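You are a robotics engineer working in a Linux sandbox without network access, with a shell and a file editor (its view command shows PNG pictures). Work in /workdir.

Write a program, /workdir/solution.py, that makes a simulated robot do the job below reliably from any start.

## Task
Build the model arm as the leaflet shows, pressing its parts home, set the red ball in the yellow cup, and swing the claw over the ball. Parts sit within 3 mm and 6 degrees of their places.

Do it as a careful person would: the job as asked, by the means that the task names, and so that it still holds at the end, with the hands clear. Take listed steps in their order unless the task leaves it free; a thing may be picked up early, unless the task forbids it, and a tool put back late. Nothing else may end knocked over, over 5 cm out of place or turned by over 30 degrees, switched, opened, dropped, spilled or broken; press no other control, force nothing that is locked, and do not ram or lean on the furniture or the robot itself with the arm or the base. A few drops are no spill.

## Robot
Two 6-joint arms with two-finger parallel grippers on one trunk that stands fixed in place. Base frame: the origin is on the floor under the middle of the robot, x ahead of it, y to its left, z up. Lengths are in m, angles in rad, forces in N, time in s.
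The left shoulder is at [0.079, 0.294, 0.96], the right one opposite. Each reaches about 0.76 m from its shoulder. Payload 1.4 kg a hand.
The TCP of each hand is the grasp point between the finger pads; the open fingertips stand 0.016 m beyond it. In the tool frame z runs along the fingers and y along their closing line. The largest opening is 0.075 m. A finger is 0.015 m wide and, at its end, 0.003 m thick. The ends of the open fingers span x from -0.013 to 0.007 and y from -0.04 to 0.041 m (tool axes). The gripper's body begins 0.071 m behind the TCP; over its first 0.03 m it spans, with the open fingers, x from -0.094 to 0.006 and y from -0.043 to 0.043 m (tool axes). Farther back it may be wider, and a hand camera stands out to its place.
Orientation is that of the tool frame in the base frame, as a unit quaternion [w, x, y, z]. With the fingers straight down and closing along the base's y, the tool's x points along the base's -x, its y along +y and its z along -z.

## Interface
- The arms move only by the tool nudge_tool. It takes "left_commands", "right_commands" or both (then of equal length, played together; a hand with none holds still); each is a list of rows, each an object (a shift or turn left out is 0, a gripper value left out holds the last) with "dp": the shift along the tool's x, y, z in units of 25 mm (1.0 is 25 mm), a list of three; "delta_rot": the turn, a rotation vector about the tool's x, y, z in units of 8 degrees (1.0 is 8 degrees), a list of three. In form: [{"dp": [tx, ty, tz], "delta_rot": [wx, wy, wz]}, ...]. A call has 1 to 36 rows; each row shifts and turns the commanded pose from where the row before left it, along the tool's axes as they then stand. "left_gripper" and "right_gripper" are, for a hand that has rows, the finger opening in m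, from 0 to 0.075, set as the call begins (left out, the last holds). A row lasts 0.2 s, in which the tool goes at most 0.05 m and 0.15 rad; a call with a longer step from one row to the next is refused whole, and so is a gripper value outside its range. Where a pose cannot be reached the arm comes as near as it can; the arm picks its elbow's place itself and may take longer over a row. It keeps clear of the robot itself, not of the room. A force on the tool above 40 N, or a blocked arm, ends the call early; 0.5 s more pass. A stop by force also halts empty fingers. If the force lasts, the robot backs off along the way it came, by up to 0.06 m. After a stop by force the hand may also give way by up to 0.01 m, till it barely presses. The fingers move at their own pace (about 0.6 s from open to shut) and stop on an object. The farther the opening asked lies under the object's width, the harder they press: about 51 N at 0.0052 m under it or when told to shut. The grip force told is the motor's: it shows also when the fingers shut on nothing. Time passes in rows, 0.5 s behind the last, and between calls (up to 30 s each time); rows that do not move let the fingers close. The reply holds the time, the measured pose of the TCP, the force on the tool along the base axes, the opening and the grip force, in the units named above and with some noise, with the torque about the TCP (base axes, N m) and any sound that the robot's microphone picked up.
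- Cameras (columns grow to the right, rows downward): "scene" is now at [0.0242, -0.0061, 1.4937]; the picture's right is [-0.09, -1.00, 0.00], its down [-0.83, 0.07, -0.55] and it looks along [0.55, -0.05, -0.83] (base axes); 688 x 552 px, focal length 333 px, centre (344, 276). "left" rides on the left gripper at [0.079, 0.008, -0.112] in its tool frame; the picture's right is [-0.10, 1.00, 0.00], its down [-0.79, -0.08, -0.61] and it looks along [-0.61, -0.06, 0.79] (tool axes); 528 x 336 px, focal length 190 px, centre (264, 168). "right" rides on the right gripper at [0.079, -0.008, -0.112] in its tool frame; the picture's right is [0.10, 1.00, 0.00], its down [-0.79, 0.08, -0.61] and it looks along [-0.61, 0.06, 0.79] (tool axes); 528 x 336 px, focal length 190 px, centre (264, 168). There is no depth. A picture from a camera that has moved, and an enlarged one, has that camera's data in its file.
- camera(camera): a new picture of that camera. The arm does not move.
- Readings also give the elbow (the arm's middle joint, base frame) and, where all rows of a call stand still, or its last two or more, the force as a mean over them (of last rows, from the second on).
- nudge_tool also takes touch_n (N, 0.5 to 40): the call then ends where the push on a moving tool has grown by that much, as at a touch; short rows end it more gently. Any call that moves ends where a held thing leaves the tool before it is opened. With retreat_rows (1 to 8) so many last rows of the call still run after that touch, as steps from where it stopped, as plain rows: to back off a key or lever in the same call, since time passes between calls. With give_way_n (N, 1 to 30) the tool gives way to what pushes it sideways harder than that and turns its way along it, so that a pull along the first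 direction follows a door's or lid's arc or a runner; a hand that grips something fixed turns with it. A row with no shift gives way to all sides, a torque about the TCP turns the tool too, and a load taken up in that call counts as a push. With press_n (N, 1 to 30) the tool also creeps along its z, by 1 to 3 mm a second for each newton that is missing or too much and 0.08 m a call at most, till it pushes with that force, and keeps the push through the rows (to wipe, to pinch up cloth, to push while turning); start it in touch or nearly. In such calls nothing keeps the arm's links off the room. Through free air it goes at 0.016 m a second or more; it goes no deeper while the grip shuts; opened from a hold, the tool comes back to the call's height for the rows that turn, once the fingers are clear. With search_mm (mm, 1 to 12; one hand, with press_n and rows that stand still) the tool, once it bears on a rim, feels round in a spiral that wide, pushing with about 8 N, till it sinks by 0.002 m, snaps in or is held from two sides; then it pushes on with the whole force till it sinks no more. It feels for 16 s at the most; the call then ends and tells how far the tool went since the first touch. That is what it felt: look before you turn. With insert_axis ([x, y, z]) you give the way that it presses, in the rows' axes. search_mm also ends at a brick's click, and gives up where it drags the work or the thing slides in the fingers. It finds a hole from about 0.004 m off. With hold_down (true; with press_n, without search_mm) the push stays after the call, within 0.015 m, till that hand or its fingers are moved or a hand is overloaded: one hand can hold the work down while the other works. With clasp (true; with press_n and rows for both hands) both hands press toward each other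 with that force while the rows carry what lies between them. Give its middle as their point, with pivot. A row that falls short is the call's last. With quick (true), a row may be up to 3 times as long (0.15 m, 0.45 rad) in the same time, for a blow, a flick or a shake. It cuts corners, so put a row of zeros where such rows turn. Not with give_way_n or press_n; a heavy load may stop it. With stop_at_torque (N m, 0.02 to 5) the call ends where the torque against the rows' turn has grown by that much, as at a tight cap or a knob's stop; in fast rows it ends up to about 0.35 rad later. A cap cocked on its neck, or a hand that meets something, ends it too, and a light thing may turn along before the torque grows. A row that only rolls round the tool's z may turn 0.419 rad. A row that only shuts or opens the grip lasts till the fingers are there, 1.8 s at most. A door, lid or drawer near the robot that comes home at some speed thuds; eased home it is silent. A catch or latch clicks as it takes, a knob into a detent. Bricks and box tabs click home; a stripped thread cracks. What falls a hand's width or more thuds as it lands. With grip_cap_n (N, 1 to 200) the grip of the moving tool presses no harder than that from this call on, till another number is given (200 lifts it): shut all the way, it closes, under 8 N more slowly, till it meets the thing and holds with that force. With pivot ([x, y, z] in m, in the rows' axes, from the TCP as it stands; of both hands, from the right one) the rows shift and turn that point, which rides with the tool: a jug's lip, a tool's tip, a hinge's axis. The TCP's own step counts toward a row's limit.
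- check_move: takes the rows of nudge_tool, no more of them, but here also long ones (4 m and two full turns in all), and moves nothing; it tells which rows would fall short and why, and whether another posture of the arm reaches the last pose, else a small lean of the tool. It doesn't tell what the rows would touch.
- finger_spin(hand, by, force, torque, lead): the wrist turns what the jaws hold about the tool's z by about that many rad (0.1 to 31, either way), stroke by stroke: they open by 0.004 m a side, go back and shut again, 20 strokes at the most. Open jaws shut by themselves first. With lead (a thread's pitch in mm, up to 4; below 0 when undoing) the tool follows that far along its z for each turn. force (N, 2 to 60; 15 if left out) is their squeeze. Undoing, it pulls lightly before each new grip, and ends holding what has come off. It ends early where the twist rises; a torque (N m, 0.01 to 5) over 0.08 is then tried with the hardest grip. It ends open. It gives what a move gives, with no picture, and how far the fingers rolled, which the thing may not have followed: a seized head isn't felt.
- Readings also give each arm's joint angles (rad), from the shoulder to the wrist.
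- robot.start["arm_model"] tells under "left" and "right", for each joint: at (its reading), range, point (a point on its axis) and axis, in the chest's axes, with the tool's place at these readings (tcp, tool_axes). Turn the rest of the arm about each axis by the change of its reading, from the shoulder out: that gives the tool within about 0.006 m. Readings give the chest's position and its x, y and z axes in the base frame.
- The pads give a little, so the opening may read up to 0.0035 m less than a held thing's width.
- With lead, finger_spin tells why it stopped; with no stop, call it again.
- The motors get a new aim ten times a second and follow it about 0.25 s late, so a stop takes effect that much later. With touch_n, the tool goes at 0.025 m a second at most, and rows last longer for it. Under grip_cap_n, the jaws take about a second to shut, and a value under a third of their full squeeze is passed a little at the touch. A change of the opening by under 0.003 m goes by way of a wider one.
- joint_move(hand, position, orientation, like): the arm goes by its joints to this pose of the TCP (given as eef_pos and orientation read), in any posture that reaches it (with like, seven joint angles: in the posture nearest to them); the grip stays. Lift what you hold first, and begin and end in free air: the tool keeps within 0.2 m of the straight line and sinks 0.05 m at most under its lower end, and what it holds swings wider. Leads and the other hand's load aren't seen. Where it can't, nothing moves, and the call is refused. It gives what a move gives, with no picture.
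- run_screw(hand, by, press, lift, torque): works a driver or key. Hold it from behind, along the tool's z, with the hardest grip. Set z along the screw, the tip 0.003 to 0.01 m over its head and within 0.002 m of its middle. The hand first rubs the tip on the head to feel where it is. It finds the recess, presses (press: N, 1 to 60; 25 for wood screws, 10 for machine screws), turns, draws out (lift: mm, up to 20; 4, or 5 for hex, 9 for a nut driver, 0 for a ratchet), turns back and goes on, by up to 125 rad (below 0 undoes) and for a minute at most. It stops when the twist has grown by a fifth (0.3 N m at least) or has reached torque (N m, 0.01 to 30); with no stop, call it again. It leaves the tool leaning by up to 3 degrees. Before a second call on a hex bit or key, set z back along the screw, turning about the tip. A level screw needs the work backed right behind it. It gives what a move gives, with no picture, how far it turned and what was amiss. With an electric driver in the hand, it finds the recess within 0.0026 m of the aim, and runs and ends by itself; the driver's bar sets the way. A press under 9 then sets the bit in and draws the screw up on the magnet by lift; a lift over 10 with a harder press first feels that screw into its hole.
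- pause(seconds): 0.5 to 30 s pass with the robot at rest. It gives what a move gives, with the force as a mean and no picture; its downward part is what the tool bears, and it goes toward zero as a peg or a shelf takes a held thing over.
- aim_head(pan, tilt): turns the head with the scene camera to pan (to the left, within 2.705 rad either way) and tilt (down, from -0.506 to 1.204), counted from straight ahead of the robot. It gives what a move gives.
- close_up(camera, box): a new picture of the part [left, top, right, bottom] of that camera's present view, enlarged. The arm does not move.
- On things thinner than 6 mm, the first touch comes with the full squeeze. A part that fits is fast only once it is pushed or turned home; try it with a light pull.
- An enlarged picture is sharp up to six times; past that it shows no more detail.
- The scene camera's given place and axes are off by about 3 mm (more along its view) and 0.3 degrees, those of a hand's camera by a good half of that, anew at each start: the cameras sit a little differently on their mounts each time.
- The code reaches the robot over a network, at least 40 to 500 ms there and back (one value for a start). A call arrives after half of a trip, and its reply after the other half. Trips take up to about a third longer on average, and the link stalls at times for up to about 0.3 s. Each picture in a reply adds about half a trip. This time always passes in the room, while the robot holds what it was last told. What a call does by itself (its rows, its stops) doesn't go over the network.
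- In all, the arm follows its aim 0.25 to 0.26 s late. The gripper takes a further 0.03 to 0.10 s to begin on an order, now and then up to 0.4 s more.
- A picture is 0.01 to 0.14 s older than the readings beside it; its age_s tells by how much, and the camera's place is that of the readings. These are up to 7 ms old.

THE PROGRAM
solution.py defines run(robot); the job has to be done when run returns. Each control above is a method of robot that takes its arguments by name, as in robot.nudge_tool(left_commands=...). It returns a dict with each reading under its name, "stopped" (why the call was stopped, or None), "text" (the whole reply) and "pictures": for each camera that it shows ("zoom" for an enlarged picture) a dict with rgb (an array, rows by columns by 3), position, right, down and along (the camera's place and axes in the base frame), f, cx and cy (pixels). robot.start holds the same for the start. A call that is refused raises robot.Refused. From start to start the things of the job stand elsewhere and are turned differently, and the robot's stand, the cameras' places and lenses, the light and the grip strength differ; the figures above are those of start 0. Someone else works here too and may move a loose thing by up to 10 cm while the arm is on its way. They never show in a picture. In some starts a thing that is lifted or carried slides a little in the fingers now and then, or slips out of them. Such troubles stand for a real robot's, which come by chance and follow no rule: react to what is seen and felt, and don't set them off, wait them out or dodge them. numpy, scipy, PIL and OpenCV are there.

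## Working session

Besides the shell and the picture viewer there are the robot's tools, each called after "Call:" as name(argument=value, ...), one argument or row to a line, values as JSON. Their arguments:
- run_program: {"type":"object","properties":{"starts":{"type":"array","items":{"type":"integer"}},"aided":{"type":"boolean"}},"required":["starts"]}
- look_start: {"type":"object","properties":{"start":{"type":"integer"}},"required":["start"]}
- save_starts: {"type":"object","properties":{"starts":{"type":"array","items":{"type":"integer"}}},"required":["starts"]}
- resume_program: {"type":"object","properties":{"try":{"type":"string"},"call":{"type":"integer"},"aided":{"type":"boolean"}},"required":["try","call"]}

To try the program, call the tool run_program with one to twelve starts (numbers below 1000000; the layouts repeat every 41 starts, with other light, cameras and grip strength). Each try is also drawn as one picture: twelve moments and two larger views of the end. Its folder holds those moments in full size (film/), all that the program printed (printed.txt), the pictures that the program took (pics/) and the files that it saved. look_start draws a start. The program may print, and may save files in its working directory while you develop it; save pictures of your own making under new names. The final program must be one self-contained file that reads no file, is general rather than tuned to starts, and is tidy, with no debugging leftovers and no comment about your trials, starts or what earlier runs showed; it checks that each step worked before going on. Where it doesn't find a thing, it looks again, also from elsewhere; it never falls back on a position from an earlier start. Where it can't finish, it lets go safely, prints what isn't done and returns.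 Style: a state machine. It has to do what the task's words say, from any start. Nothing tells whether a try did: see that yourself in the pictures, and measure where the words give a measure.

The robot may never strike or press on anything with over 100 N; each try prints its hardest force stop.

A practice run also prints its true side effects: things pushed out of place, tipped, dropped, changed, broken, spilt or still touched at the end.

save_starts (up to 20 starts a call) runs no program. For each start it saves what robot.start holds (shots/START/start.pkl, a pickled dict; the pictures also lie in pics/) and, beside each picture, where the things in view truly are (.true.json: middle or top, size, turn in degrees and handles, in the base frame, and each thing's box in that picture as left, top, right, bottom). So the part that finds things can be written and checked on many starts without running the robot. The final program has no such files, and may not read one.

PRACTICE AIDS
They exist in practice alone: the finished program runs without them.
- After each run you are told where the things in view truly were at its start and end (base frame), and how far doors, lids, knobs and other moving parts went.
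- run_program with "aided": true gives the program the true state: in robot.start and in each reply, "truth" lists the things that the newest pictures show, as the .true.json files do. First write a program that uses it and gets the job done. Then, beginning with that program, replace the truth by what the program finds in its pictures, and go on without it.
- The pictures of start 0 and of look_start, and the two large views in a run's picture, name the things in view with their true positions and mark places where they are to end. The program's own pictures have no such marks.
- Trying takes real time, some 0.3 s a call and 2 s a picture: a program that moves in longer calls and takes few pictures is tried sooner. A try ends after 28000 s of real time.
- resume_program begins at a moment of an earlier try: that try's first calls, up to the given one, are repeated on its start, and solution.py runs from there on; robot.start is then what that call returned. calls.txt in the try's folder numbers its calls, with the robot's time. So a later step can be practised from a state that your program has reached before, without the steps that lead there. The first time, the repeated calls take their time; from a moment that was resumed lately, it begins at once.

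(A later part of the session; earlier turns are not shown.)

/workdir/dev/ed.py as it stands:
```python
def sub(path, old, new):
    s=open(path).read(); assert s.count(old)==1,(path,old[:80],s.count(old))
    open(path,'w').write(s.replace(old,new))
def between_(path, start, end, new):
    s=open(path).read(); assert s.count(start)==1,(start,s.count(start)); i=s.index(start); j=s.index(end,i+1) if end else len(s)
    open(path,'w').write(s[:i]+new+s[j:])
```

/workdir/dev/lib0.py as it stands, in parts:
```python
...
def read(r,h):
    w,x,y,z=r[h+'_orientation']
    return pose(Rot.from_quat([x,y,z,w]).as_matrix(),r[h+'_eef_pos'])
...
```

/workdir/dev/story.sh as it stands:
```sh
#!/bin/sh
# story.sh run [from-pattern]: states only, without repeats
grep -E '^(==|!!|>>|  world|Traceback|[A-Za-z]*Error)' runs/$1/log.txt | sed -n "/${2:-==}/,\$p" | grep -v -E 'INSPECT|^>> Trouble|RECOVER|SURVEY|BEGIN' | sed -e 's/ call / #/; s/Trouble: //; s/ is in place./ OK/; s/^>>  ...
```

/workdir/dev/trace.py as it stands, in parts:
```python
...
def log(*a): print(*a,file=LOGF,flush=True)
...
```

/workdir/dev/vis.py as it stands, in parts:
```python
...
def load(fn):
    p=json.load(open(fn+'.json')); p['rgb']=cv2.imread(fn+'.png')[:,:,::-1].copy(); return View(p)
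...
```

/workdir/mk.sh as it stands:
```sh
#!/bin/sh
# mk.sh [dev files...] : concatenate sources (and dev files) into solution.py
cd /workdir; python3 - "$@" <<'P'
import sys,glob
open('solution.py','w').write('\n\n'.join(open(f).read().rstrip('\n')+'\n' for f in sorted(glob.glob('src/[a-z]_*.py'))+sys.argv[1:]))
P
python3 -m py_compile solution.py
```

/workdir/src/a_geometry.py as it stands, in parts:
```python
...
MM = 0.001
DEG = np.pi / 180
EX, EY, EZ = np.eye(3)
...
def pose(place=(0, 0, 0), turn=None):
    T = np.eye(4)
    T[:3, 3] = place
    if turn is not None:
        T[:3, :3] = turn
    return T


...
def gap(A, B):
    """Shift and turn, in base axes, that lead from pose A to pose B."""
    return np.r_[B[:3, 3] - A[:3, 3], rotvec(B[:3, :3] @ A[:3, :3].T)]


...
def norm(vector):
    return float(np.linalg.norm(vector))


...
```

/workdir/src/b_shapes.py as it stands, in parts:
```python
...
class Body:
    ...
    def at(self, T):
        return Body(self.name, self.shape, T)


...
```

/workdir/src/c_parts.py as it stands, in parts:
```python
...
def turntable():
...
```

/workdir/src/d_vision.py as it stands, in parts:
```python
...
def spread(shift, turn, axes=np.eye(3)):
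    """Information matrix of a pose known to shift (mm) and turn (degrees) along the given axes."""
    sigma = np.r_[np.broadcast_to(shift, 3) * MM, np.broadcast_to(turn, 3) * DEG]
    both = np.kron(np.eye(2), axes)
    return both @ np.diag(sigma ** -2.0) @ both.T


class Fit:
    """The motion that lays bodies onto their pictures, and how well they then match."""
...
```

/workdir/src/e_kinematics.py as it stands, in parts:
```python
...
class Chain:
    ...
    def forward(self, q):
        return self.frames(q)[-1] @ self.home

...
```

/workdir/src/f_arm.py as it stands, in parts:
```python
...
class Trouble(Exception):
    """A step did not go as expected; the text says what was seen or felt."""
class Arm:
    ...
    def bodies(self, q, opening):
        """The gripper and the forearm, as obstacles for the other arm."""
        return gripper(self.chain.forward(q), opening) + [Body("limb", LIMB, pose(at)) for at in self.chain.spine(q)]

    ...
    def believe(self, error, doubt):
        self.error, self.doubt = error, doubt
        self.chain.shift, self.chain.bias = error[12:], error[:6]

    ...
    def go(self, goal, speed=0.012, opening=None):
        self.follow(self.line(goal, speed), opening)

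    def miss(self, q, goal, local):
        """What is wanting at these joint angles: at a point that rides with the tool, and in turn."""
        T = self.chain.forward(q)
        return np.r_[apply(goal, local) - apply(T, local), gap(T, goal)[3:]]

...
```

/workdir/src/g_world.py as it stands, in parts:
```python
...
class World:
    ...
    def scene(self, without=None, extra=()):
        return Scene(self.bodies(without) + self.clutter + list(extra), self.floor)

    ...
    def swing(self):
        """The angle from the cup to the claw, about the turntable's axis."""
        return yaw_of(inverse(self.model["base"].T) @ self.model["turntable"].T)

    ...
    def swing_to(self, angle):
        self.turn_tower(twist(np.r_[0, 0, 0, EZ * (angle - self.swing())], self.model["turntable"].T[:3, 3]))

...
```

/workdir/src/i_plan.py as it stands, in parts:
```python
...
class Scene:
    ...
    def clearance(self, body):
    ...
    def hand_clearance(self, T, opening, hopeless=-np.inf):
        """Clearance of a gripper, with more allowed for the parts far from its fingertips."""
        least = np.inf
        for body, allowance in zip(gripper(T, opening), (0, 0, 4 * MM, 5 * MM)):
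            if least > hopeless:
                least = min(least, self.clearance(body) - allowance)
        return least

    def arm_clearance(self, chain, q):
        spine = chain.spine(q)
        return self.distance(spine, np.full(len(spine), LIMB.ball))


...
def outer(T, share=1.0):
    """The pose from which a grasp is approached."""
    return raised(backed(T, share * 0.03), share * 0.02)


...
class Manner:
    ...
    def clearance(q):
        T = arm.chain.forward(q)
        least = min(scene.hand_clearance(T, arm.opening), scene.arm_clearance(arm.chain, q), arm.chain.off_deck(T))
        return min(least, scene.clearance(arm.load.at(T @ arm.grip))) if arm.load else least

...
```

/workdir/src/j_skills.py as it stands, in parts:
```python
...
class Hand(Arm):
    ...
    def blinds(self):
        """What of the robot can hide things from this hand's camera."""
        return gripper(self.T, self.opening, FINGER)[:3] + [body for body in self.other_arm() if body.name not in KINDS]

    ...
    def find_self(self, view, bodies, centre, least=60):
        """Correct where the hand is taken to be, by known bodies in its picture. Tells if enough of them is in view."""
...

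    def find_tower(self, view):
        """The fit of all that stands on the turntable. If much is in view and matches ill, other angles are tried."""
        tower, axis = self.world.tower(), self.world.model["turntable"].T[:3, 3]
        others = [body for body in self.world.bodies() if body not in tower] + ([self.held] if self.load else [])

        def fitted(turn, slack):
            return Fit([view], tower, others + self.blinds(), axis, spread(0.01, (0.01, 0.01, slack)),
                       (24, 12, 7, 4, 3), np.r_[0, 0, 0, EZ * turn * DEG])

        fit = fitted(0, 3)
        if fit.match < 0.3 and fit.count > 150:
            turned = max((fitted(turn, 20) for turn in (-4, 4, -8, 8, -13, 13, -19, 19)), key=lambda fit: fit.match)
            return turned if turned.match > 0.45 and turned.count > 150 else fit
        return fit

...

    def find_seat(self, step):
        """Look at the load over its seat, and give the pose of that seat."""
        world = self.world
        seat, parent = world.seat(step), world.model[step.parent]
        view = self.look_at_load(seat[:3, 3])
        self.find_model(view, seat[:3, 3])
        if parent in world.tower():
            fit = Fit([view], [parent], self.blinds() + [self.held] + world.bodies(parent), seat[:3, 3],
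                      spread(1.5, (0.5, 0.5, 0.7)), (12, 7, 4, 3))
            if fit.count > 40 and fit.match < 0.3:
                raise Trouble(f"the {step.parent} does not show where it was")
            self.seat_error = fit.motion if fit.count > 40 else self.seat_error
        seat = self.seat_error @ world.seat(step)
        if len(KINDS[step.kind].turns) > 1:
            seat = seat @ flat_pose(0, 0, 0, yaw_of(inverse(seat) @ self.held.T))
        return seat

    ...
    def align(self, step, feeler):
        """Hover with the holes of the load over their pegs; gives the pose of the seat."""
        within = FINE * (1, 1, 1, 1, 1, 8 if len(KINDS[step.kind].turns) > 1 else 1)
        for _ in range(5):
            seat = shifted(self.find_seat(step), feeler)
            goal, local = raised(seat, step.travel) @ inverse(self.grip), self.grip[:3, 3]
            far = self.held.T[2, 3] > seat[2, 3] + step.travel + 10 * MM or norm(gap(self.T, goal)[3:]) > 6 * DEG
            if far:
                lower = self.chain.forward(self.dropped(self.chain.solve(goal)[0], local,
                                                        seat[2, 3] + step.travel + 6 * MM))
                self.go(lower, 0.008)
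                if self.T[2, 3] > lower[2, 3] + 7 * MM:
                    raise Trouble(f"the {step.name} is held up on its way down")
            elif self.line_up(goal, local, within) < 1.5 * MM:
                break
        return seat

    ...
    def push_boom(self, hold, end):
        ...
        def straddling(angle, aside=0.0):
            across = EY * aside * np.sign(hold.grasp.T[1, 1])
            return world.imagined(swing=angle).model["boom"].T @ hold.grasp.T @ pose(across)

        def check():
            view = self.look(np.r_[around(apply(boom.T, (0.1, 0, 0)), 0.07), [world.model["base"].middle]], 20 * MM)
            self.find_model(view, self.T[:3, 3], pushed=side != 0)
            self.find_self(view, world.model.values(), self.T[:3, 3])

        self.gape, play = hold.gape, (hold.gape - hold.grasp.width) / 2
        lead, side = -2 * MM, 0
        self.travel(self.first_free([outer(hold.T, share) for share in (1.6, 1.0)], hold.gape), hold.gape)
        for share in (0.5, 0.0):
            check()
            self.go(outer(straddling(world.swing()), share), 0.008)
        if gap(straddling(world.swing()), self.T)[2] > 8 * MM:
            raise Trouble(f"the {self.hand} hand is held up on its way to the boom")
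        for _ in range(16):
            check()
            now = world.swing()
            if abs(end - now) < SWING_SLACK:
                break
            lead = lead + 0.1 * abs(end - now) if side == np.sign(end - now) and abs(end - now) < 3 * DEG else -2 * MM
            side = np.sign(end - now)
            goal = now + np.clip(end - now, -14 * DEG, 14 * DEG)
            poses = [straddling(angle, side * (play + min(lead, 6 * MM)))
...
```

View /tmp/m.png

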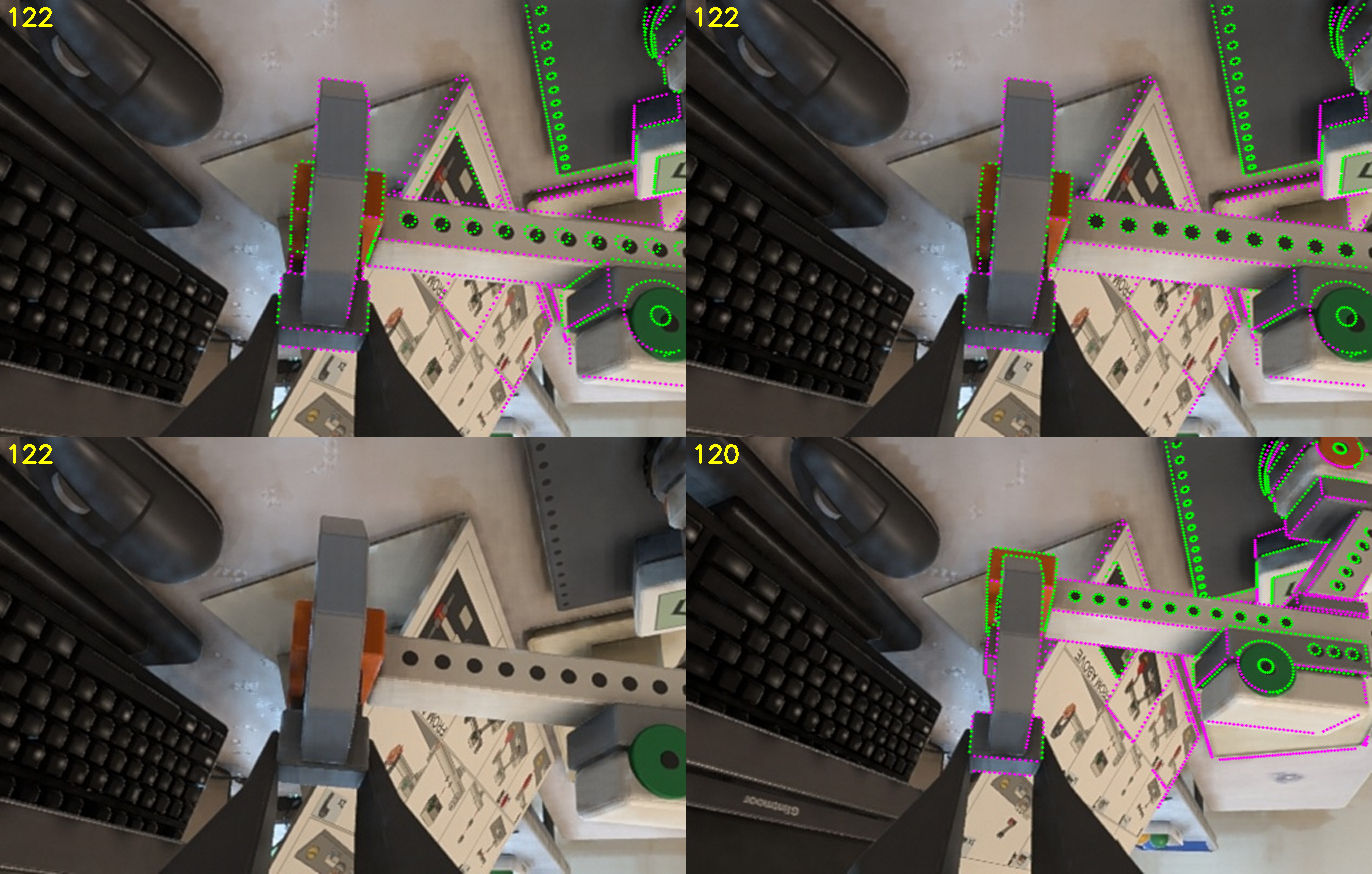

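```bash
cd /workdir; export OMP_NUM_THREADS=1 OPENBLAS_NUM_THREADS=1; cat > /tmp/e.py <<'E'
exec(open('dev/ed.py').read())
between_('src/j_skills.py','''    def find_tower(self, view):''','''    def find_seat(self, step):''','''    def find_tower(self, view, pushed):
        """Correct the turntable's angle by all that stands on it. Tells if nothing speaks against the hand's pose.

        Unless the turntable has just been pushed, a small misfit is rather put down to the hand.
        """
        world = self.world
        tower, axis = world.tower(), world.model["turntable"].T[:3, 3] + 0.08 * EZ
        others = [body for body in world.bodies() if body not in tower] + ([self.held] if self.load else [])

        def fitted(turn, shift, slack):
            return Fit([view], tower, others + self.blinds(), axis, spread(shift, (shift / 6, shift / 6, slack)),
                       (24, 12, 7, 4, 3), np.r_[0, 0, 0, EZ * turn * DEG])

        fit = fitted(0, 0.01, 3) if pushed else fitted(0, 1.2, 2)
        if fit.match < 0.35 and fit.count > 150:
            turned = max((fitted(turn, 0.3, 20) for turn in (-4, 4, -8, 8, -13, 13, -19, 19)),
                         key=lambda fit: fit.match)
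            fit = turned if turned.match > 0.5 and turned.count > 150 else fit
        agrees = fit.match > 0.3 and norm(fit.step[:3]) < 6 * MM
        if agrees:
            world.swing_to(world.swing() + fit.step[5])
        return agrees or fit.count < 150 or pushed

    def find_model(self, view, centre, pushed=False):
        """Correct the turntable's angle and the hand's pose by a picture of the model.

        Without the base in view only one of them can be told: the angle, if the turntable has just been pushed.
        The base's rows of holes can mislead, so it is not believed against all that stands on the turntable.
        """
        world, error, doubt = self.world, self.error, self.doubt
        fixed = [body for body in world.model.values() if body not in world.tower()[1:]]
        if self.find_self(view, fixed, centre, 200) or pushed:
            self.believe(self.error if self.find_tower(view, pushed) else error, doubt)
            view.T = self.T @ self.mount
        self.find_self(view, world.model.values(), centre)

''')
sub('src/j_skills.py','''            self.find_model(view, self.T[:3, 3], pushed=side != 0)
            self.find_self(view, world.model.values(), self.T[:3, 3])
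''','''            self.find_model(view, self.T[:3, 3], pushed=side != 0)
''')
sub('src/j_skills.py','''            self.go(outer(straddling(world.swing()), share), 0.008)
        if gap(straddling(world.swing()), self.T)[2] > 8 * MM:
            raise Trouble(f"the {self.hand} hand is held up on its way to the boom")
''','''            if not self.descend(outer(straddling(world.swing()), share)):
                raise Trouble(f"the {self.hand} hand is held up on its way to the boom")
''')
sub('src/j_skills.py','''                self.go(lower, 0.008)
                if self.T[2, 3] > lower[2, 3] + 7 * MM:
''','''                if not self.descend(lower):
''')
sub('src/f_arm.py','''    def miss(self, q, goal, local):''','''    def descend(self, goal):
        """Go gently down to a pose, again if friction keeps the arm short of it. Tells if it got there."""
        for _ in range(3):
            self.go(goal, 0.008)
            if self.T[2, 3] < goal[2, 3] + 7 * MM:
                return True
        return False

    def miss(self, q, goal, local):''')
E
python3 /tmp/e.py; cat >> dev/trace.py <<'E'
_way=way
def way(arm,goal,scene):
    path=_way(arm,goal,scene); c=[]
    for q in np.r_[[arm.q],path]:
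        T=arm.chain.forward(q); c.append((min(scene.hand_clearance(T,arm.opening),scene.arm_clearance(arm.chain,q)),scene.clearance(arm.load.at(T@arm.grip)) if arm.load else 1))
    c=np.array(c)*1000; e=np.minimum(c[0],c[-1])
    if (c.min(0)<np.minimum(e-2,8)).any(): log('  ~~ tight way: hand %.0f load %.0f (ends %.0f %.0f)'%(*c.min(0),*e))
    return path
E
./mk.sh dev/trace.py; python3 dev/lint.py; cp -r src bak/src029
```

```text
long 2918 151 def heard(r): return [l for l in r['text'].split('\n') if 'out of reach' in l or
long 2924 171         log('     fit#%d/%d'%(views[0].no,len(REC)),who.f_code.co_name,bodies[0]
long 2925 142         REC.append((views[0].no,views[0].T.copy(),[(b.name,self.motion@b.T) for 
long 2929 226     v=_pic(self,box); v.no=NO[0]; NO[0]+=1; PICS.append((v.no,self.hand,self.rea
long 2938 274     log('   %.0f %s %s n%d'%(NOW[0],self.hand[0],'<'.join(names),len(aims)),'at'
long 2957 133     _wig(self,goal,point,force,radius); log('      wiggle %.1f N'%(radius/MM),'p
long 2961 171     s=_seat(self,step); log('    seat: part is off',g6(gap(s,self.held.T)),'swin
long 2964 244     T=h.T; return '%s(%.0f,%.0f,%.0f)t%.0f/g%.0f%s c%.1f'%(h.arm.hand[0].upper()
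long 2966 212     w=j.world; return dict(floor=w.floor,bare=np.packbits(w.bare),loose=[(b.name
long 2967 250       hands=[dict(load=h.load and h.load.name,grasp=h.grasp and (h.grasp.T,h.gra
long 2974 269         else: log('== %.0f call %d'%(NOW[0],CALLS[0]),name.upper(),self.part.nam
long 2979 280             if name in('survey','search','verify','examine'): log('  world',' '.
long 3007 177         T=arm.chain.forward(q); c.append((min(scene.hand_clearance(T,arm.opening
unused def examine 2804
unused def stage 2847
unused def hand_over 2851
unused def verify 2872
unused def recover 2882
unused def give_up 2892
```

Call:
run_program(
  starts=[35,76,30,71,77,80,81,61],
)

```text
start 35: the program ran to its end; ended at 1068 s after 609 calls; force stops 0; side effects: none; picture: runs/029_start35/film.png
truly, at the start (base frame, m): arm base middle [0.465, -0.309, 0.753], turned 178.0 degrees; counterweight middle [0.44, 0.039, 0.75], turned -90.0 degrees; claw jaw middle [0.555, 0.263, 0.754], turned 171.0 degrees; counterweight middle [0.332, -0.138, 0.745], turned 17.0 degrees; claw jaw middle [0.45, -0.022, 0.779], turned 90.0 degrees; red ball middle [0.417, -0.453, 0.766], turned -100.0 degrees; arm controller middle [0.475, 0.28, 0.761], turned -90.0 degrees; blue-hub motor middle [0.506, 0.192, 0.761], turned -90.0 degrees; ball cup middle [0.4, -0.17, 0.75], turned -139.0 degrees; orange-hub motor middle [0.316, 0.053, 0.761], turned 91.0 degrees; slanted strut middle [0.508, 0.097, 0.787], turned -90.0 degrees; boom middle [0.376, 0.202, 0.767], turned -90.0 degrees; green-hub motor middle [0.451, 0.119, 0.761], turned 120.0 degrees; turntable middle [0.51, -0.311, 0.766], turned to 0.0 degrees (shut 0.0, open 100.0); arm parts board middle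 [0.44, 0.13, 0.774], turned -90.0 degrees; arm leaflet middle [0.645, 0.018, 0.873], turned -90.0 degrees
truly, at the end (base frame, m): arm base middle [0.465, -0.309, 0.753], turned 178.0 degrees; counterweight middle [0.534, -0.311, 0.908], turned 113.0 degrees; claw jaw middle [0.349, -0.33, 0.873], turned 178.0 degrees; counterweight middle [0.534, -0.311, 0.897], turned -68.0 degrees; claw jaw middle [0.35, -0.279, 0.873], turned -2.0 degrees; red ball middle [0.35, -0.304, 0.797], turned -125.0 degrees; arm controller middle [0.583, -0.314, 0.772], turned 178.0 degrees; blue-hub motor middle [0.439, -0.258, 0.772], turned 179.0 degrees; ball cup middle [0.35, -0.304, 0.766], turned -160.0 degrees; orange-hub motor middle [0.509, -0.311, 0.789], turned 177.0 degrees; slanted strut middle [0.501, -0.31, 0.843], turned 176.0 degrees; boom middle [0.443, -0.308, 0.897], turned 178.0 degrees; green-hub motor middle [0.464, -0.309, 0.907], turned 177.0 degrees; main keyboard first control key middle [0.337, -0.569, 0.757], slid to -0.0 (shut 0.0, open 0.004); main keyboard first system key middle [0.343, -0.592, 0.757], slid to -0.0 (shut 0.0, open 0.004); main keyboard first alt key middle [0.35, -0.615, 0.757], slid to -0.0 (shut 0.0, open 0.004)
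truly, parts that move: turntable turns from 0 (shut) to 100 (open) degrees: 0 at the start, 0 to 54.6 on the way, 54.6 at the end; main keyboard first control key slides from 0 (shut) to 4 (open) mm: -0 at the start, -0 to -0 on the way, -0 at the end; main keyboard first system key slides from 0 (shut) to 4 (open) mm: -0 at the start, -0 to -0 on the way, -0 at the end; main keyboard first shift key slides from 0 (shut) to 4 (open) mm: -0 at the start, -0 to -0 on the way, -0 at the end; main keyboard first alt key slides from 0 (shut) to 4 (open) mm: -0 at the start, -0 to -0 on the way, -0 at the end; main keyboard grave key slides from 0 (shut) to 4 (open) mm: -0 at the start, -0 to -0 on the way, -0 at the end; main keyboard escape key slides from 0 (shut) to 4 (open) mm: -0 at the start, -0 to -0 on the way, -0 at the end; spare mouse second button slides from 0 (shut) to 1 (open) mm: -0 at the start, -0 to -0 on the way, -0 at the end
The cup is in place.
Trouble: the blue does not show as it was seen.
The blue motor is in place.
The controller is in place.
The orange motor is in place.
The strut is in place.
The boom is in place.
The lower counterweight is in place.
The upper counterweight is in place.
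The green motor is in place.
The left jaw is in place.
The right jaw is in place.
Trouble: there is no free way for the right arm.
The ball is in place.
The model is built, and the claw stands 0.0 degrees off the cup.
calls 609, time 1066, cpu 228

start 76: the program ran to its end; ended at 1186 s after 661 calls; force stops 0; side effects: arm board tipped; arm board on the floor; picture: runs/029_start76/film.png
truly, at the start (base frame, m): arm base middle [0.465, -0.309, 0.753], turned 178.0 degrees; counterweight middle [0.44, 0.039, 0.75], turned -90.0 degrees; claw jaw middle [0.555, 0.263, 0.754], turned 171.0 degrees; counterweight middle [0.332, -0.138, 0.745], turned 17.0 degrees; claw jaw middle [0.45, -0.022, 0.779], turned 90.0 degrees; red ball middle [0.417, -0.453, 0.766], turned -100.0 degrees; arm controller middle [0.475, 0.28, 0.761], turned -90.0 degrees; blue-hub motor middle [0.506, 0.192, 0.761], turned -90.0 degrees; ball cup middle [0.4, -0.17, 0.75], turned -139.0 degrees; orange-hub motor middle [0.316, 0.053, 0.761], turned 91.0 degrees; slanted strut middle [0.508, 0.097, 0.787], turned -90.0 degrees; boom middle [0.376, 0.202, 0.767], turned -90.0 degrees; green-hub motor middle [0.451, 0.119, 0.761], turned 120.0 degrees; arm parts board middle [0.44, 0.13, 0.774], turned -90.0 degrees; turntable middle [0.51, -0.311, 0.766], turned to 0.0 degrees (shut 0.0, open 100.0); arm leaflet middle [0.645, 0.018, 0.873], turned -90.0 degrees
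truly, at the end (base frame, m): arm base middle [0.465, -0.309, 0.753], turned 178.0 degrees; counterweight middle [0.534, -0.311, 0.908], turned 111.0 degrees; claw jaw middle [0.351, -0.279, 0.873], turned -2.0 degrees; counterweight middle [0.535, -0.311, 0.897], turned -49.0 degrees; claw jaw middle [0.349, -0.33, 0.873], turned 178.0 degrees; red ball middle [0.35, -0.304, 0.797], turned 14.0 degrees; arm controller middle [0.584, -0.314, 0.772], turned 178.0 degrees; blue-hub motor middle [0.439, -0.258, 0.772], turned 178.0 degrees; ball cup middle [0.35, -0.304, 0.766], turned -164.0 degrees; orange-hub motor middle [0.51, -0.311, 0.789], turned 177.0 degrees; slanted strut middle [0.501, -0.31, 0.843], turned 177.0 degrees; boom middle [0.444, -0.308, 0.897], turned 178.0 degrees; green-hub motor middle [0.465, -0.309, 0.907], turned 178.0 degrees; main keyboard first control key middle [0.337, -0.569, 0.757], slid to -0.0 (shut 0.0, open 0.004); main keyboard first system key middle [0.343, -0.592, 0.757], slid to -0.0 (shut 0.0, open 0.004); main keyboard first alt key middle [0.35, -0.615, 0.757], slid to -0.0 (shut 0.0, open 0.004)
truly, parts that move: turntable turns from 0 (shut) to 100 (open) degrees: 0 at the start, 0 to 54.6 on the way, 54.6 at the end; main keyboard escape key slides from 0 (shut) to 4 (open) mm: -0 at the start, -0 to -0 on the way, -0 at the end; main keyboard grave key slides from 0 (shut) to 4 (open) mm: -0 at the start, -0 to -0 on the way, -0 at the end; main keyboard first control key slides from 0 (shut) to 4 (open) mm: -0 at the start, -0 to -0 on the way, -0 at the end; main keyboard first system key slides from 0 (shut) to 4 (open) mm: -0 at the start, -0 to -0 on the way, -0 at the end; main keyboard first shift key slides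 from 0 (shut) to 4 (open) mm: -0 at the start, -0 to -0 on the way, -0 at the end; main keyboard first alt key slides from 0 (shut) to 4 (open) mm: -0 at the start, -0 to -0 on the way, -0 at the end; spare mouse second button slides from 0 (shut) to 1 (open) mm: -0 at the start, -0 to -0 on the way, -0 at the end
The cup is in place.
The blue motor is in place.
Trouble: the controller does not show as it was seen.
The controller is in place.
The orange motor is in place.
The strut is in place.
The boom is in place.
The lower counterweight is in place.
The upper counterweight is in place.
The green motor is in place.
The left jaw is in place.
Trouble: the left camera does not show things where they were seen.
The right jaw is in place.
Trouble: there is no free way for the right arm.
The ball is in place.
The model is built, and the claw stands 0.0 degrees off the cup.
calls 661, time 1184, cpu 390

start 30: the program ran to its end; ended at 1369 s after 702 calls; force stops 0; side effects: none; picture: runs/029_start30/film.png
truly, at the start (base frame, m): arm base middle [0.447, -0.215, 0.753], turned 88.0 degrees; counterweight middle [0.316, 0.096, 0.745], turned -177.0 degrees; claw jaw middle [0.372, 0.017, 0.755], turned 85.0 degrees; counterweight middle [0.615, -0.203, 0.745], turned -1.0 degrees; claw jaw middle [0.472, -0.002, 0.759], turned 67.0 degrees; red ball middle [0.441, -0.416, 0.766], turned -92.0 degrees; arm controller middle [0.475, 0.33, 0.761], turned -90.0 degrees; blue-hub motor middle [0.506, 0.242, 0.761], turned -90.0 degrees; ball cup middle [0.445, 0.155, 0.755], turned -90.0 degrees; orange-hub motor middle [0.44, 0.242, 0.766], turned -90.0 degrees; slanted strut middle [0.496, 0.089, 0.787], turned -82.0 degrees; boom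 middle [0.376, 0.252, 0.767], turned -90.0 degrees; green-hub motor middle [0.33, -0.072, 0.756], turned -86.0 degrees; turntable middle [0.446, -0.26, 0.766], turned to 0.0 degrees (shut 0.0, open 100.0); arm parts board middle [0.44, 0.18, 0.774], turned -90.0 degrees; arm leaflet middle [0.645, 0.068, 0.873], turned -90.0 degrees
truly, at the end (base frame, m): arm base middle [0.447, -0.215, 0.753], turned 88.0 degrees; counterweight middle [0.445, -0.284, 0.908], turned -23.0 degrees; claw jaw middle [0.478, -0.101, 0.873], turned -92.0 degrees; counterweight middle [0.445, -0.284, 0.897], turned -53.0 degrees; claw jaw middle [0.426, -0.099, 0.873], turned 88.0 degrees; red ball middle [0.45, -0.1, 0.797], turned -11.0 degrees; arm controller middle [0.443, -0.334, 0.772], turned 89.0 degrees; blue-hub motor middle [0.497, -0.188, 0.772], turned 88.0 degrees; ball cup middle [0.45, -0.1, 0.766], turned -118.0 degrees; orange-hub motor middle [0.445, -0.26, 0.789], turned 86.0 degrees; slanted strut middle [0.446, -0.251, 0.843], turned 86.0 degrees; boom middle [0.449, -0.194, 0.897], turned 88.0 degrees; green-hub motor middle [0.448, -0.215, 0.907], turned 89.0 degrees; main keyboard first alt key middle [0.35, -0.565, 0.757], slid to -0.0 (shut 0.0, open 0.004); main keyboard first system key middle [0.343, -0.542, 0.757], slid to -0.0 (shut 0.0, open 0.004); main keyboard first control key middle [0.337, -0.519, 0.757], slid to -0.0 (shut 0.0, open 0.004)
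truly, parts that move: turntable turns from 0 (shut) to 100 (open) degrees: 0 at the start, 0 to 57.8 on the way, 57.1 at the end; main keyboard grave key slides from 0 (shut) to 4 (open) mm: -0 at the start, -0 to -0 on the way, -0 at the end; main keyboard escape key slides from 0 (shut) to 4 (open) mm: -0 at the start, -0 to -0 on the way, -0 at the end; main keyboard first system key slides from 0 (shut) to 4 (open) mm: -0 at the start, -0 to -0 on the way, -0 at the end; main keyboard first alt key slides from 0 (shut) to 4 (open) mm: -0 at the start, -0 to -0 on the way, -0 at the end; main keyboard first control key slides from 0 (shut) to 4 (open) mm: -0 at the start, -0 to -0 on the way, -0 at the end; spare mouse second button slides from 0 (shut) to 1 (open) mm: -0 at the start, -0 to -0 on the way, -0 at the end; main keyboard digit one key slides from 0 (shut) to 4 (open) mm: -0 at the start, -0 to -0 on the way, -0 at the end
The cup is in place.
The blue motor is in place.
The controller is in place.
The orange motor is in place.
The strut is in place.
The boom is in place.
The lower counterweight is in place.
The upper counterweight is in place.
The green motor is in place.
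Trouble: the jaw does not show in the right hand.
Trouble: the jaw does not show as it was seen.
The left jaw is in place.
The right jaw is in place.
Trouble: there is no free way for the right arm.
The ball is in place.
The model is built, and the claw stands 0.6 degrees off the cup.
calls 702, time 1366, cpu 362

start 71: the program ran to its end; ended at 1552 s after 893 calls; force stops 1, the hardest at 40 N; side effects: none; picture: runs/029_start71/film.png
truly, at the start (base frame, m): arm base middle [0.447, -0.215, 0.753], turned 88.0 degrees; counterweight middle [0.316, 0.096, 0.745], turned -177.0 degrees; claw jaw middle [0.372, 0.017, 0.755], turned 85.0 degrees; counterweight middle [0.615, -0.203, 0.745], turned -1.0 degrees; claw jaw middle [0.472, -0.002, 0.759], turned 67.0 degrees; red ball middle [0.441, -0.416, 0.766], turned -92.0 degrees; arm controller middle [0.475, 0.33, 0.761], turned -90.0 degrees; blue-hub motor middle [0.506, 0.242, 0.761], turned -90.0 degrees; ball cup middle [0.445, 0.155, 0.755], turned -90.0 degrees; orange-hub motor middle [0.44, 0.242, 0.766], turned -90.0 degrees; slanted strut middle [0.496, 0.089, 0.787], turned -82.0 degrees; boom middle [0.376, 0.252, 0.767], turned -90.0 degrees; green-hub motor middle [0.33, -0.072, 0.756], turned -86.0 degrees; turntable middle [0.446, -0.26, 0.766], turned to 0.0 degrees (shut 0.0, open 100.0); arm parts board middle [0.44, 0.18, 0.774], turned -90.0 degrees; main keyboard escape key middle [0.435, -0.489, 0.757], slid to -0.0 (shut 0.0, open 0.004)
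truly, at the end (base frame, m): arm base middle [0.447, -0.215, 0.753], turned 88.0 degrees; counterweight middle [0.316, 0.096, 0.745], turned -177.0 degrees; claw jaw middle [0.372, 0.017, 0.755], turned 84.0 degrees; counterweight middle [0.615, -0.203, 0.745], turned -1.0 degrees; claw jaw middle [0.472, -0.002, 0.759], turned 67.0 degrees; red ball middle [0.441, -0.416, 0.766], turned -92.0 degrees; arm controller middle [0.444, -0.334, 0.772], turned 89.0 degrees; blue-hub motor middle [0.498, -0.189, 0.772], turned 89.0 degrees; ball cup middle [0.45, -0.1, 0.766], turned -102.0 degrees; orange-hub motor middle [0.446, -0.26, 0.789], turned 141.0 degrees; slanted strut middle [0.439, -0.255, 0.843], turned 141.0 degrees; boom middle [0.544, -0.347, 0.767], turned 86.0 degrees; green-hub motor middle [0.33, -0.072, 0.756], turned -86.0 degrees; main keyboard first alt key middle [0.35, -0.565, 0.757], slid to -0.0 (shut 0.0, open 0.004); main keyboard first system key middle [0.343, -0.542, 0.757], slid to -0.0 (shut 0.0, open 0.004); main keyboard first control key middle [0.337, -0.519, 0.757], slid to -0.0 (shut 0.0, open 0.004)
truly, parts that move: turntable turns from 0 (shut) to 100 (open) degrees: 0 at the start, 0 to 2.4 on the way, 2.4 at the end; main keyboard escape key slides from 0 (shut) to 4 (open) mm: -0 at the start, -0 to -0 on the way, -0 at the end; main keyboard grave key slides from 0 (shut) to 4 (open) mm: -0 at the start, -0 to -0 on the way, -0 at the end; main keyboard first system key slides from 0 (shut) to 4 (open) mm: -0 at the start, -0 to -0 on the way, -0 at the end; main keyboard first alt key slides from 0 (shut) to 4 (open) mm: -0 at the start, -0 to -0 on the way, -0 at the end; main keyboard first control key slides from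 0 (shut) to 4 (open) mm: -0 at the start, -0 to -0 on the way, -0 at the end; spare mouse second button slides from 0 (shut) to 1 (open) mm: -0 at the start, -0 to -0 on the way, -0 at the end; main keyboard function one key slides from 0 (shut) to 4 (open) mm: -0 at the start, -0 to -0 on the way, -0 at the end
The cup is in place.
The blue motor is in place.
The controller is in place.
The orange motor is in place.
Trouble: the right hand stays 9 mm short of the strut.
The strut is in place.
Trouble: the strut does not show where it was.
Trouble: the boom does not go home.
Trouble: the boom does not go home.
Trouble: the boom does not go home.
Trouble: the right arm was stopped: stopped in row 3 (right hand): the force on the tool passed its limit at 40 N (the readings are from after the stop); the commanded pose is now the measured one.
Not done: boom, lower counterweight, upper counterweight, green motor, left jaw, right jaw, ball, swinging the claw.
calls 893, time 1551, cpu 370

start 77: the program ran to its end; ended at 1597 s after 728 calls; force stops 0; side effects: none; picture: runs/029_start77/film.png
truly, at the start (base frame, m): arm base middle [0.485, -0.15, 0.753], turned -90.0 degrees; counterweight middle [0.366, -0.042, 0.745], turned 86.0 degrees; claw jaw middle [0.479, 0.114, 0.756], turned -7.0 degrees; counterweight middle [0.374, 0.048, 0.745], turned -44.0 degrees; claw jaw middle [0.623, -0.241, 0.751], turned -148.0 degrees; red ball middle [0.434, -0.36, 0.766], turned -102.0 degrees; arm controller middle [0.525, 0.38, 0.761], turned -90.0 degrees; blue-hub motor middle [0.556, 0.292, 0.761], turned -90.0 degrees; ball cup middle [0.495, 0.205, 0.755], turned -90.0 degrees; orange-hub motor middle [0.49, 0.292, 0.766], turned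 -90.0 degrees; slanted strut middle [0.45, 0.061, 0.787], turned 180.0 degrees; boom middle [0.426, 0.302, 0.767], turned -90.0 degrees; green-hub motor middle [0.376, 0.128, 0.756], turned -90.0 degrees; turntable middle [0.485, -0.105, 0.766], turned to 0.0 degrees (shut 0.0, open 100.0); arm parts board middle [0.49, 0.23, 0.774], turned -90.0 degrees; arm leaflet middle [0.695, 0.118, 0.873], turned -90.0 degrees
truly, at the end (base frame, m): arm base middle [0.485, -0.15, 0.753], turned -90.0 degrees; counterweight middle [0.485, -0.081, 0.897], turned 16.0 degrees; claw jaw middle [0.51, -0.265, 0.873], turned -90.0 degrees; counterweight middle [0.485, -0.08, 0.908], turned -103.0 degrees; claw jaw middle [0.458, -0.265, 0.873], turned 90.0 degrees; red ball middle [0.485, -0.265, 0.797], turned -116.0 degrees; arm controller middle [0.485, -0.031, 0.772], turned -90.0 degrees; blue-hub motor middle [0.435, -0.178, 0.772], turned -90.0 degrees; ball cup middle [0.485, -0.265, 0.766], turned 156.0 degrees; orange-hub motor middle [0.485, -0.105, 0.789], turned -90.0 degrees; slanted strut middle [0.485, -0.114, 0.843], turned -90.0 degrees; boom middle [0.485, -0.171, 0.897], turned -90.0 degrees; green-hub motor middle [0.485, -0.15, 0.907], turned -90.0 degrees; main keyboard first alt key middle [0.4, -0.515, 0.757], slid to -0.0 (shut 0.0, open 0.004); main keyboard first system key middle [0.393, -0.492, 0.757], slid to -0.0 (shut 0.0, open 0.004); main keyboard space key middle [0.419, -0.581, 0.757], slid to -0.0 (shut 0.0, open 0.004)
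truly, parts that move: turntable turns from 0 (shut) to 100 (open) degrees: 0 at the start, 0 to 56.2 on the way, 55.1 at the end; main keyboard first alt key slides from 0 (shut) to 4 (open) mm: -0 at the start, -0 to -0 on the way, -0 at the end; main keyboard first system key slides from 0 (shut) to 4 (open) mm: -0 at the start, -0 to -0 on the way, -0 at the end; main keyboard first control key slides from 0 (shut) to 4 (open) mm: -0 at the start, -0 to -0 on the way, -0 at the end; main keyboard space key slides from 0 (shut) to 4 (open) mm: -0 at the start, -0 to -0 on the way, -0 at the end; main keyboard escape key slides from 0 (shut) to 4 (open) mm: -0 at the start, -0 to -0 on the way, -0 at the end; main keyboard grave key slides from 0 (shut) to 4 (open) mm: -0 at the start, -0 to -0 on the way, -0 at the end; spare mouse second button slides from 0 (shut) to 1 (open) mm: -0 at the start, -0 to -0 on the way, -0 at the end
The cup is in place.
Trouble: the blue does not show as it was seen.
The blue motor is in place.
The controller is in place.
The orange motor is in place.
The strut is in place.
The boom is in place.
The lower counterweight is in place.
The upper counterweight is in place.
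The green motor is in place.
The left jaw is in place.
Trouble: there is no free way for the right arm.
The right jaw is in place.
The ball is in place.
The model is built, and the claw stands 0.4 degrees off the cup.
calls 728, time 1589, cpu 291

start 80: the program ran to its end; ended at 1184 s after 676 calls; force stops 0; side effects: none; picture: runs/029_start80/film.png
truly, at the start (base frame, m): arm base middle [0.546, -0.155, 0.753], turned -89.0 degrees; counterweight middle [0.418, 0.153, 0.745], turned 100.0 degrees; claw jaw middle [0.602, 0.078, 0.779], turned -90.0 degrees; counterweight middle [0.422, 0.015, 0.745], turned 27.0 degrees; claw jaw middle [0.484, 0.04, 0.755], turned 90.0 degrees; red ball middle [0.593, -0.362, 0.766], turned -79.0 degrees; arm controller middle [0.575, 0.38, 0.761], turned -90.0 degrees; blue-hub motor middle [0.606, 0.292, 0.761], turned -90.0 degrees; ball cup middle [0.537, 0.15, 0.755], turned -174.0 degrees; orange-hub motor middle [0.54, 0.292, 0.766], turned -90.0 degrees; slanted strut middle [0.607, 0.203, 0.787], turned 57.0 degrees; boom middle [0.476, 0.302, 0.767], turned -90.0 degrees; green-hub motor middle [0.472, 0.137, 0.761], turned -90.0 degrees; turntable middle [0.545, -0.11, 0.766], turned to 0.0 degrees (shut 0.0, open 100.0)
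truly, at the end (base frame, m): arm base middle [0.545, -0.155, 0.753], turned -89.0 degrees; counterweight middle [0.545, -0.086, 0.908], turned 47.0 degrees; claw jaw middle [0.572, -0.27, 0.873], turned -89.0 degrees; counterweight middle [0.545, -0.086, 0.897], turned -41.0 degrees; claw jaw middle [0.52, -0.271, 0.873], turned 91.0 degrees; red ball middle [0.547, -0.27, 0.797], turned -70.0 degrees; arm controller middle [0.544, -0.036, 0.772], turned -90.0 degrees; blue-hub motor middle [0.496, -0.184, 0.772], turned -89.0 degrees; ball cup middle [0.547, -0.27, 0.766], turned -162.0 degrees; orange-hub motor middle [0.545, -0.11, 0.789], turned -90.0 degrees; slanted strut middle [0.545, -0.119, 0.843], turned -89.0 degrees; boom middle [0.545, -0.177, 0.897], turned -89.0 degrees; green-hub motor middle [0.545, -0.156, 0.907], turned -89.0 degrees; main keyboard first alt key middle [0.45, -0.515, 0.757], slid to -0.0 (shut 0.0, open 0.004); main keyboard first system key middle [0.443, -0.492, 0.757], slid to -0.0 (shut 0.0, open 0.004); main keyboard first control key middle [0.437, -0.469, 0.757], slid to -0.0 (shut 0.0, open 0.004)
truly, parts that move: turntable turns from 0 (shut) to 100 (open) degrees: 0 at the start, 0 to 56.7 on the way, 55.6 at the end; main keyboard first alt key slides from 0 (shut) to 4 (open) mm: -0 at the start, -0 to -0 on the way, -0 at the end; main keyboard first system key slides from 0 (shut) to 4 (open) mm: -0 at the start, -0 to -0 on the way, -0 at the end; main keyboard space key slides from 0 (shut) to 4 (open) mm: -0 at the start, -0 to -0 on the way, -0 at the end; main keyboard escape key slides from 0 (shut) to 4 (open) mm: -0 at the start, -0 to -0 on the way, -0 at the end; main keyboard grave key slides from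 0 (shut) to 4 (open) mm: -0 at the start, -0 to -0 on the way, -0 at the end; main keyboard tab key slides from 0 (shut) to 4 (open) mm: -0 at the start, -0 to -0 on the way, -0 at the end; main keyboard first control key slides from 0 (shut) to 4 (open) mm: -0 at the start, -0 to -0 on the way, -0 at the end
The cup is in place.
The blue motor is in place.
The controller is in place.
The orange motor is in place.
The strut is in place.
The boom is in place.
The lower counterweight is in place.
The upper counterweight is in place.
The green motor is in place.
Trouble: the left jaw does not go home.
The left jaw is in place.
The right jaw is in place.
The ball is in place.
The model is built, and the claw stands 0.5 degrees off the cup.
calls 676, time 1179, cpu 157

start 81: the program ran to its end; ended at 890 s after 544 calls; force stops 0; side effects: none; picture: runs/029_start81/film.png
truly, at the start (base frame, m): arm base middle [0.445, -0.198, 0.753], turned -87.0 degrees; counterweight middle [0.322, -0.215, 0.745], turned 165.0 degrees; claw jaw middle [0.384, 0.078, 0.756], turned 72.0 degrees; counterweight middle [0.32, 0.059, 0.745], turned -166.0 degrees; claw jaw middle [0.45, 0.028, 0.779], turned 90.0 degrees; red ball middle [0.406, -0.404, 0.766], turned -97.0 degrees; arm controller middle [0.475, 0.33, 0.761], turned -90.0 degrees; blue-hub motor middle [0.506, 0.242, 0.761], turned -90.0 degrees; ball cup middle [0.445, 0.155, 0.755], turned -90.0 degrees; orange-hub motor middle [0.44, 0.242, 0.766], turned -90.0 degrees; slanted strut middle [0.508, 0.147, 0.787], turned -90.0 degrees; boom middle [0.376, 0.252, 0.767], turned -90.0 degrees; green-hub motor middle [0.321, 0.168, 0.756], turned 97.0 degrees; arm parts board middle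 [0.44, 0.18, 0.774], turned -90.0 degrees; turntable middle [0.442, -0.153, 0.766], turned to 0.0 degrees (shut 0.0, open 100.0); arm leaflet middle [0.645, 0.068, 0.873], turned -90.0 degrees
truly, at the end (base frame, m): arm base middle [0.444, -0.197, 0.753], turned -87.0 degrees; counterweight middle [0.442, -0.128, 0.897], turned -124.0 degrees; claw jaw middle [0.475, -0.311, 0.873], turned -87.0 degrees; counterweight middle [0.442, -0.127, 0.908], turned 8.0 degrees; claw jaw middle [0.424, -0.314, 0.873], turned 93.0 degrees; red ball middle [0.45, -0.312, 0.797], turned -108.0 degrees; arm controller middle [0.439, -0.079, 0.772], turned -87.0 degrees; blue-hub motor middle [0.396, -0.228, 0.772], turned -88.0 degrees; ball cup middle [0.45, -0.312, 0.766], turned -135.0 degrees; orange-hub motor middle [0.442, -0.153, 0.789], turned -87.0 degrees; slanted strut middle [0.443, -0.161, 0.843], turned -87.0 degrees; boom middle [0.445, -0.219, 0.897], turned -87.0 degrees; green-hub motor middle [0.444, -0.198, 0.907], turned -87.0 degrees; main keyboard first system key middle [0.343, -0.542, 0.757], slid to -0.0 (shut 0.0, open 0.004); main keyboard first alt key middle [0.35, -0.565, 0.757], slid to -0.0 (shut 0.0, open 0.004); main keyboard first control key middle [0.337, -0.519, 0.757], slid to -0.0 (shut 0.0, open 0.004)
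truly, parts that move: turntable turns from 0 (shut) to 100 (open) degrees: 0 at the start, 0 to 55.2 on the way, 55.2 at the end; main keyboard first system key slides from 0 (shut) to 4 (open) mm: -0 at the start, -0 to -0 on the way, -0 at the end; main keyboard first control key slides from 0 (shut) to 4 (open) mm: -0 at the start, -0 to -0 on the way, -0 at the end; main keyboard letter z key slides from 0 (shut) to 4 (open) mm: -0 at the start, -0 to -0 on the way, -0 at the end; main keyboard first alt key slides from 0 (shut) to 4 (open) mm: -0 at the start, -0 to -0 on the way, -0 at the end; main keyboard escape key slides from 0 (shut) to 4 (open) mm: -0 at the start, -0 to -0 on the way, -0 at the end; main keyboard grave key slides from 0 (shut) to 4 (open) mm: -0 at the start, -0 to -0 on the way, -0 at the end; spare mouse second button slides from 0 (shut) to 1 (open) mm: -0 at the start, -0 to -0 on the way, -0 at the end
The cup is in place.
The blue motor is in place.
The controller is in place.
The orange motor is in place.
The strut is in place.
The boom is in place.
The lower counterweight is in place.
The upper counterweight is in place.
The green motor is in place.
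Trouble: the jaw lies 12 mm from where it was seen.
The left jaw is in place.
The right jaw is in place.
The ball is in place.
The model is built, and the claw stands 0.1 degrees off the cup.
calls 544, time 887, cpu 168

start 61: the program ran to its end; ended at 956 s after 568 calls; force stops 0; side effects: none; picture: runs/029_start61/film.png
truly, at the start (base frame, m): arm base middle [0.418, -0.317, 0.753], turned -87.0 degrees; counterweight middle [0.325, -0.044, 0.745], turned -164.0 degrees; claw jaw middle [0.502, -0.072, 0.779], turned -90.0 degrees; counterweight middle [0.578, -0.346, 0.745], turned 124.0 degrees; claw jaw middle [0.45, -0.072, 0.779], turned 90.0 degrees; red ball middle [0.581, -0.505, 0.766], turned -109.0 degrees; arm controller middle [0.448, 0.164, 0.761], turned 174.0 degrees; blue-hub motor middle [0.509, 0.235, 0.761], turned 89.0 degrees; ball cup middle [0.445, 0.055, 0.755], turned -90.0 degrees; orange-hub motor middle [0.443, -0.002, 0.766], turned 172.0 degrees; slanted strut middle [0.508, 0.047, 0.787], turned -90.0 degrees; boom middle [0.376, 0.152, 0.767], turned -90.0 degrees; green-hub motor middle [0.372, -0.013, 0.761], turned -90.0 degrees; turntable middle [0.415, -0.272, 0.766], turned to 0.0 degrees (shut 0.0, open 100.0); main keyboard grave key middle [0.409, -0.596, 0.757], slid to -0.0 (shut 0.0, open 0.004); main keyboard escape key middle [0.435, -0.589, 0.757], slid to -0.0 (shut 0.0, open 0.004)
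truly, at the end (base frame, m): arm base middle [0.418, -0.317, 0.753], turned -87.0 degrees; counterweight middle [0.414, -0.247, 0.897], turned 147.0 degrees; claw jaw middle [0.448, -0.431, 0.873], turned -87.0 degrees; counterweight middle [0.414, -0.247, 0.908], turned 154.0 degrees; claw jaw middle [0.397, -0.433, 0.873], turned 93.0 degrees; red ball middle [0.424, -0.432, 0.797], turned -91.0 degrees; arm controller middle [0.411, -0.199, 0.772], turned -87.0 degrees; blue-hub motor middle [0.369, -0.348, 0.772], turned -86.0 degrees; ball cup middle [0.424, -0.432, 0.766], turned 103.0 degrees; orange-hub motor middle [0.415, -0.272, 0.789], turned -87.0 degrees; slanted strut middle [0.415, -0.281, 0.843], turned -87.0 degrees; boom middle [0.418, -0.338, 0.897], turned -87.0 degrees; green-hub motor middle [0.417, -0.317, 0.907], turned -87.0 degrees; main keyboard first control key middle [0.337, -0.619, 0.757], slid to -0.0 (shut 0.0, open 0.004); main keyboard first system key middle [0.343, -0.642, 0.757], slid to -0.0 (shut 0.0, open 0.004); main keyboard first shift key middle [0.358, -0.623, 0.757], slid to -0.0 (shut 0.0, open 0.004)
truly, parts that move: turntable turns from 0 (shut) to 100 (open) degrees: 0 at the start, 0 to 55.2 on the way, 55.2 at the end; main keyboard grave key slides from 0 (shut) to 4 (open) mm: -0 at the start, -0 to -0 on the way, -0 at the end; main keyboard escape key slides from 0 (shut) to 4 (open) mm: -0 at the start, -0 to -0 on the way, -0 at the end; main keyboard first control key slides from 0 (shut) to 4 (open) mm: -0 at the start, -0 to -0 on the way, -0 at the end; main keyboard first system key slides from 0 (shut) to 4 (open) mm: -0 at the start, -0 to -0 on the way, -0 at the end; main keyboard first shift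 key slides from 0 (shut) to 4 (open) mm: -0 at the start, -0 to -0 on the way, -0 at the end; spare mouse second button slides from 0 (shut) to 1 (open) mm: -0 at the start, -0 to -0 on the way, -0 at the end
The cup is in place.
Trouble: the left arm was stopped: stopped in row 10 (left hand): the held thing left the tool; the commanded pose is now the measured one.
Trouble: the right hand stays 27 mm short of the blue.
The blue motor is in place.
The controller is in place.
The orange motor is in place.
The strut is in place.
The boom is in place.
The lower counterweight is in place.
The upper counterweight is in place.
The green motor is in place.
The left jaw is in place.
The right jaw is in place.
The ball is in place.
The model is built, and the claw stands 0.7 degrees off the cup.
calls 568, time 954, cpu 170
```

```bash
cd /workdir; sh dev/story.sh 029_start76 | cut -c1-170 | tail -32; grep -c "tight way" runs/029_start*/log.txt; grep -h -B1 -A1 "tight way" runs/029_start76/log.txt | cut -c1-200
```

```text
== 620 #371 MOUNT weight R(524,-292,162)t21/g48 c0.0 route 0.0
   ok upper counterweight OK
== 643 #389 PICK green L(449,119,5)t0/g45 c0.1 route 3.7
== 670 #403 STAGE green L(452,60,5)t0/g45 c0.1 route 3.6
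== 686 #414 PICK green R(450,60,5)t20/g45 c0.0 route 0.5
== 710 #425 MOUNT green R(482,-348,151)t21/g45 c0.1 route 0.1
   ok green motor OK
== 728 #437 SWING  R(494,-332,135)t10/g38 c0.2 route 4.3
== 792 #461 PICK jaw R(461,-22,58)t12/g42L c1.8 route 3.6
== 810 #471 MOUNT jaw R(360,-372,150)t1/g42 c1.5 route 1.5
   ok left jaw OK
== 846 #494 PICK jaw L(570,247,10)t28/g28 c0.1 route 6.9
!! the left camera does not show things where they were seen
  world leaf(623,17,131) ball(417,-455,26) jaw(554,248,10) missing ['board'] swing 19.0
== 878 #511 PICK jaw L(576,241,13)t12/g25 c0.6 route 7.0
== 927 #522 HAND_OVER jaw L(385,0,220)t53/g19 c0.0 R(385,0,220)t47/g42 c0.0 route 5.1
== 963 #542 MOUNT jaw R(352,-345,151)t10/g42 c0.5 route 0.5
   ok right jaw OK
== 987 #558 PICK ball R(417,-455,-0)t20/g70 c0.1 route 5.5
== 1014 #568 MOUNT ball R(349,-306,31)t20/g70 c0.1 route 5.1
!! there is no free way for the right arm
  world leaf(623,17,131) missing ['board'] swing 19.7
== 1025 #580 STAGE ball R(332,-180,0)t20/g70 c0.2 route 9.9
== 1075 #592 SWING  R(486,-319,135)t10/g38 c0.0 route 1.5
== 1107 #606 PICK ball R(335,-178,-0)t0/g70 c0.0 route 1.1
== 1124 #618 MOUNT ball R(349,-306,31)t0/g70 c0.1 route 0.1
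   ok ball OK
== 1143 #632 SWING  R(490,-328,135)t10/g38 c0.1 route 0.2
== 1179 #650 VERIFY  
   ok model is built, and the claw stands 0.0 degrees off the cup.
  world leaf(623,17,131) missing ['board'] swing 0.0
>> calls 661, time 1184, cpu 390
runs/029_start30/log.txt:0
runs/029_start35/log.txt:1
runs/029_start61/log.txt:0
runs/029_start71/log.txt:0
runs/029_start76/log.txt:0
runs/029_start77/log.txt:0
runs/029_start80/log.txt:0
runs/029_start81/log.txt:0
```

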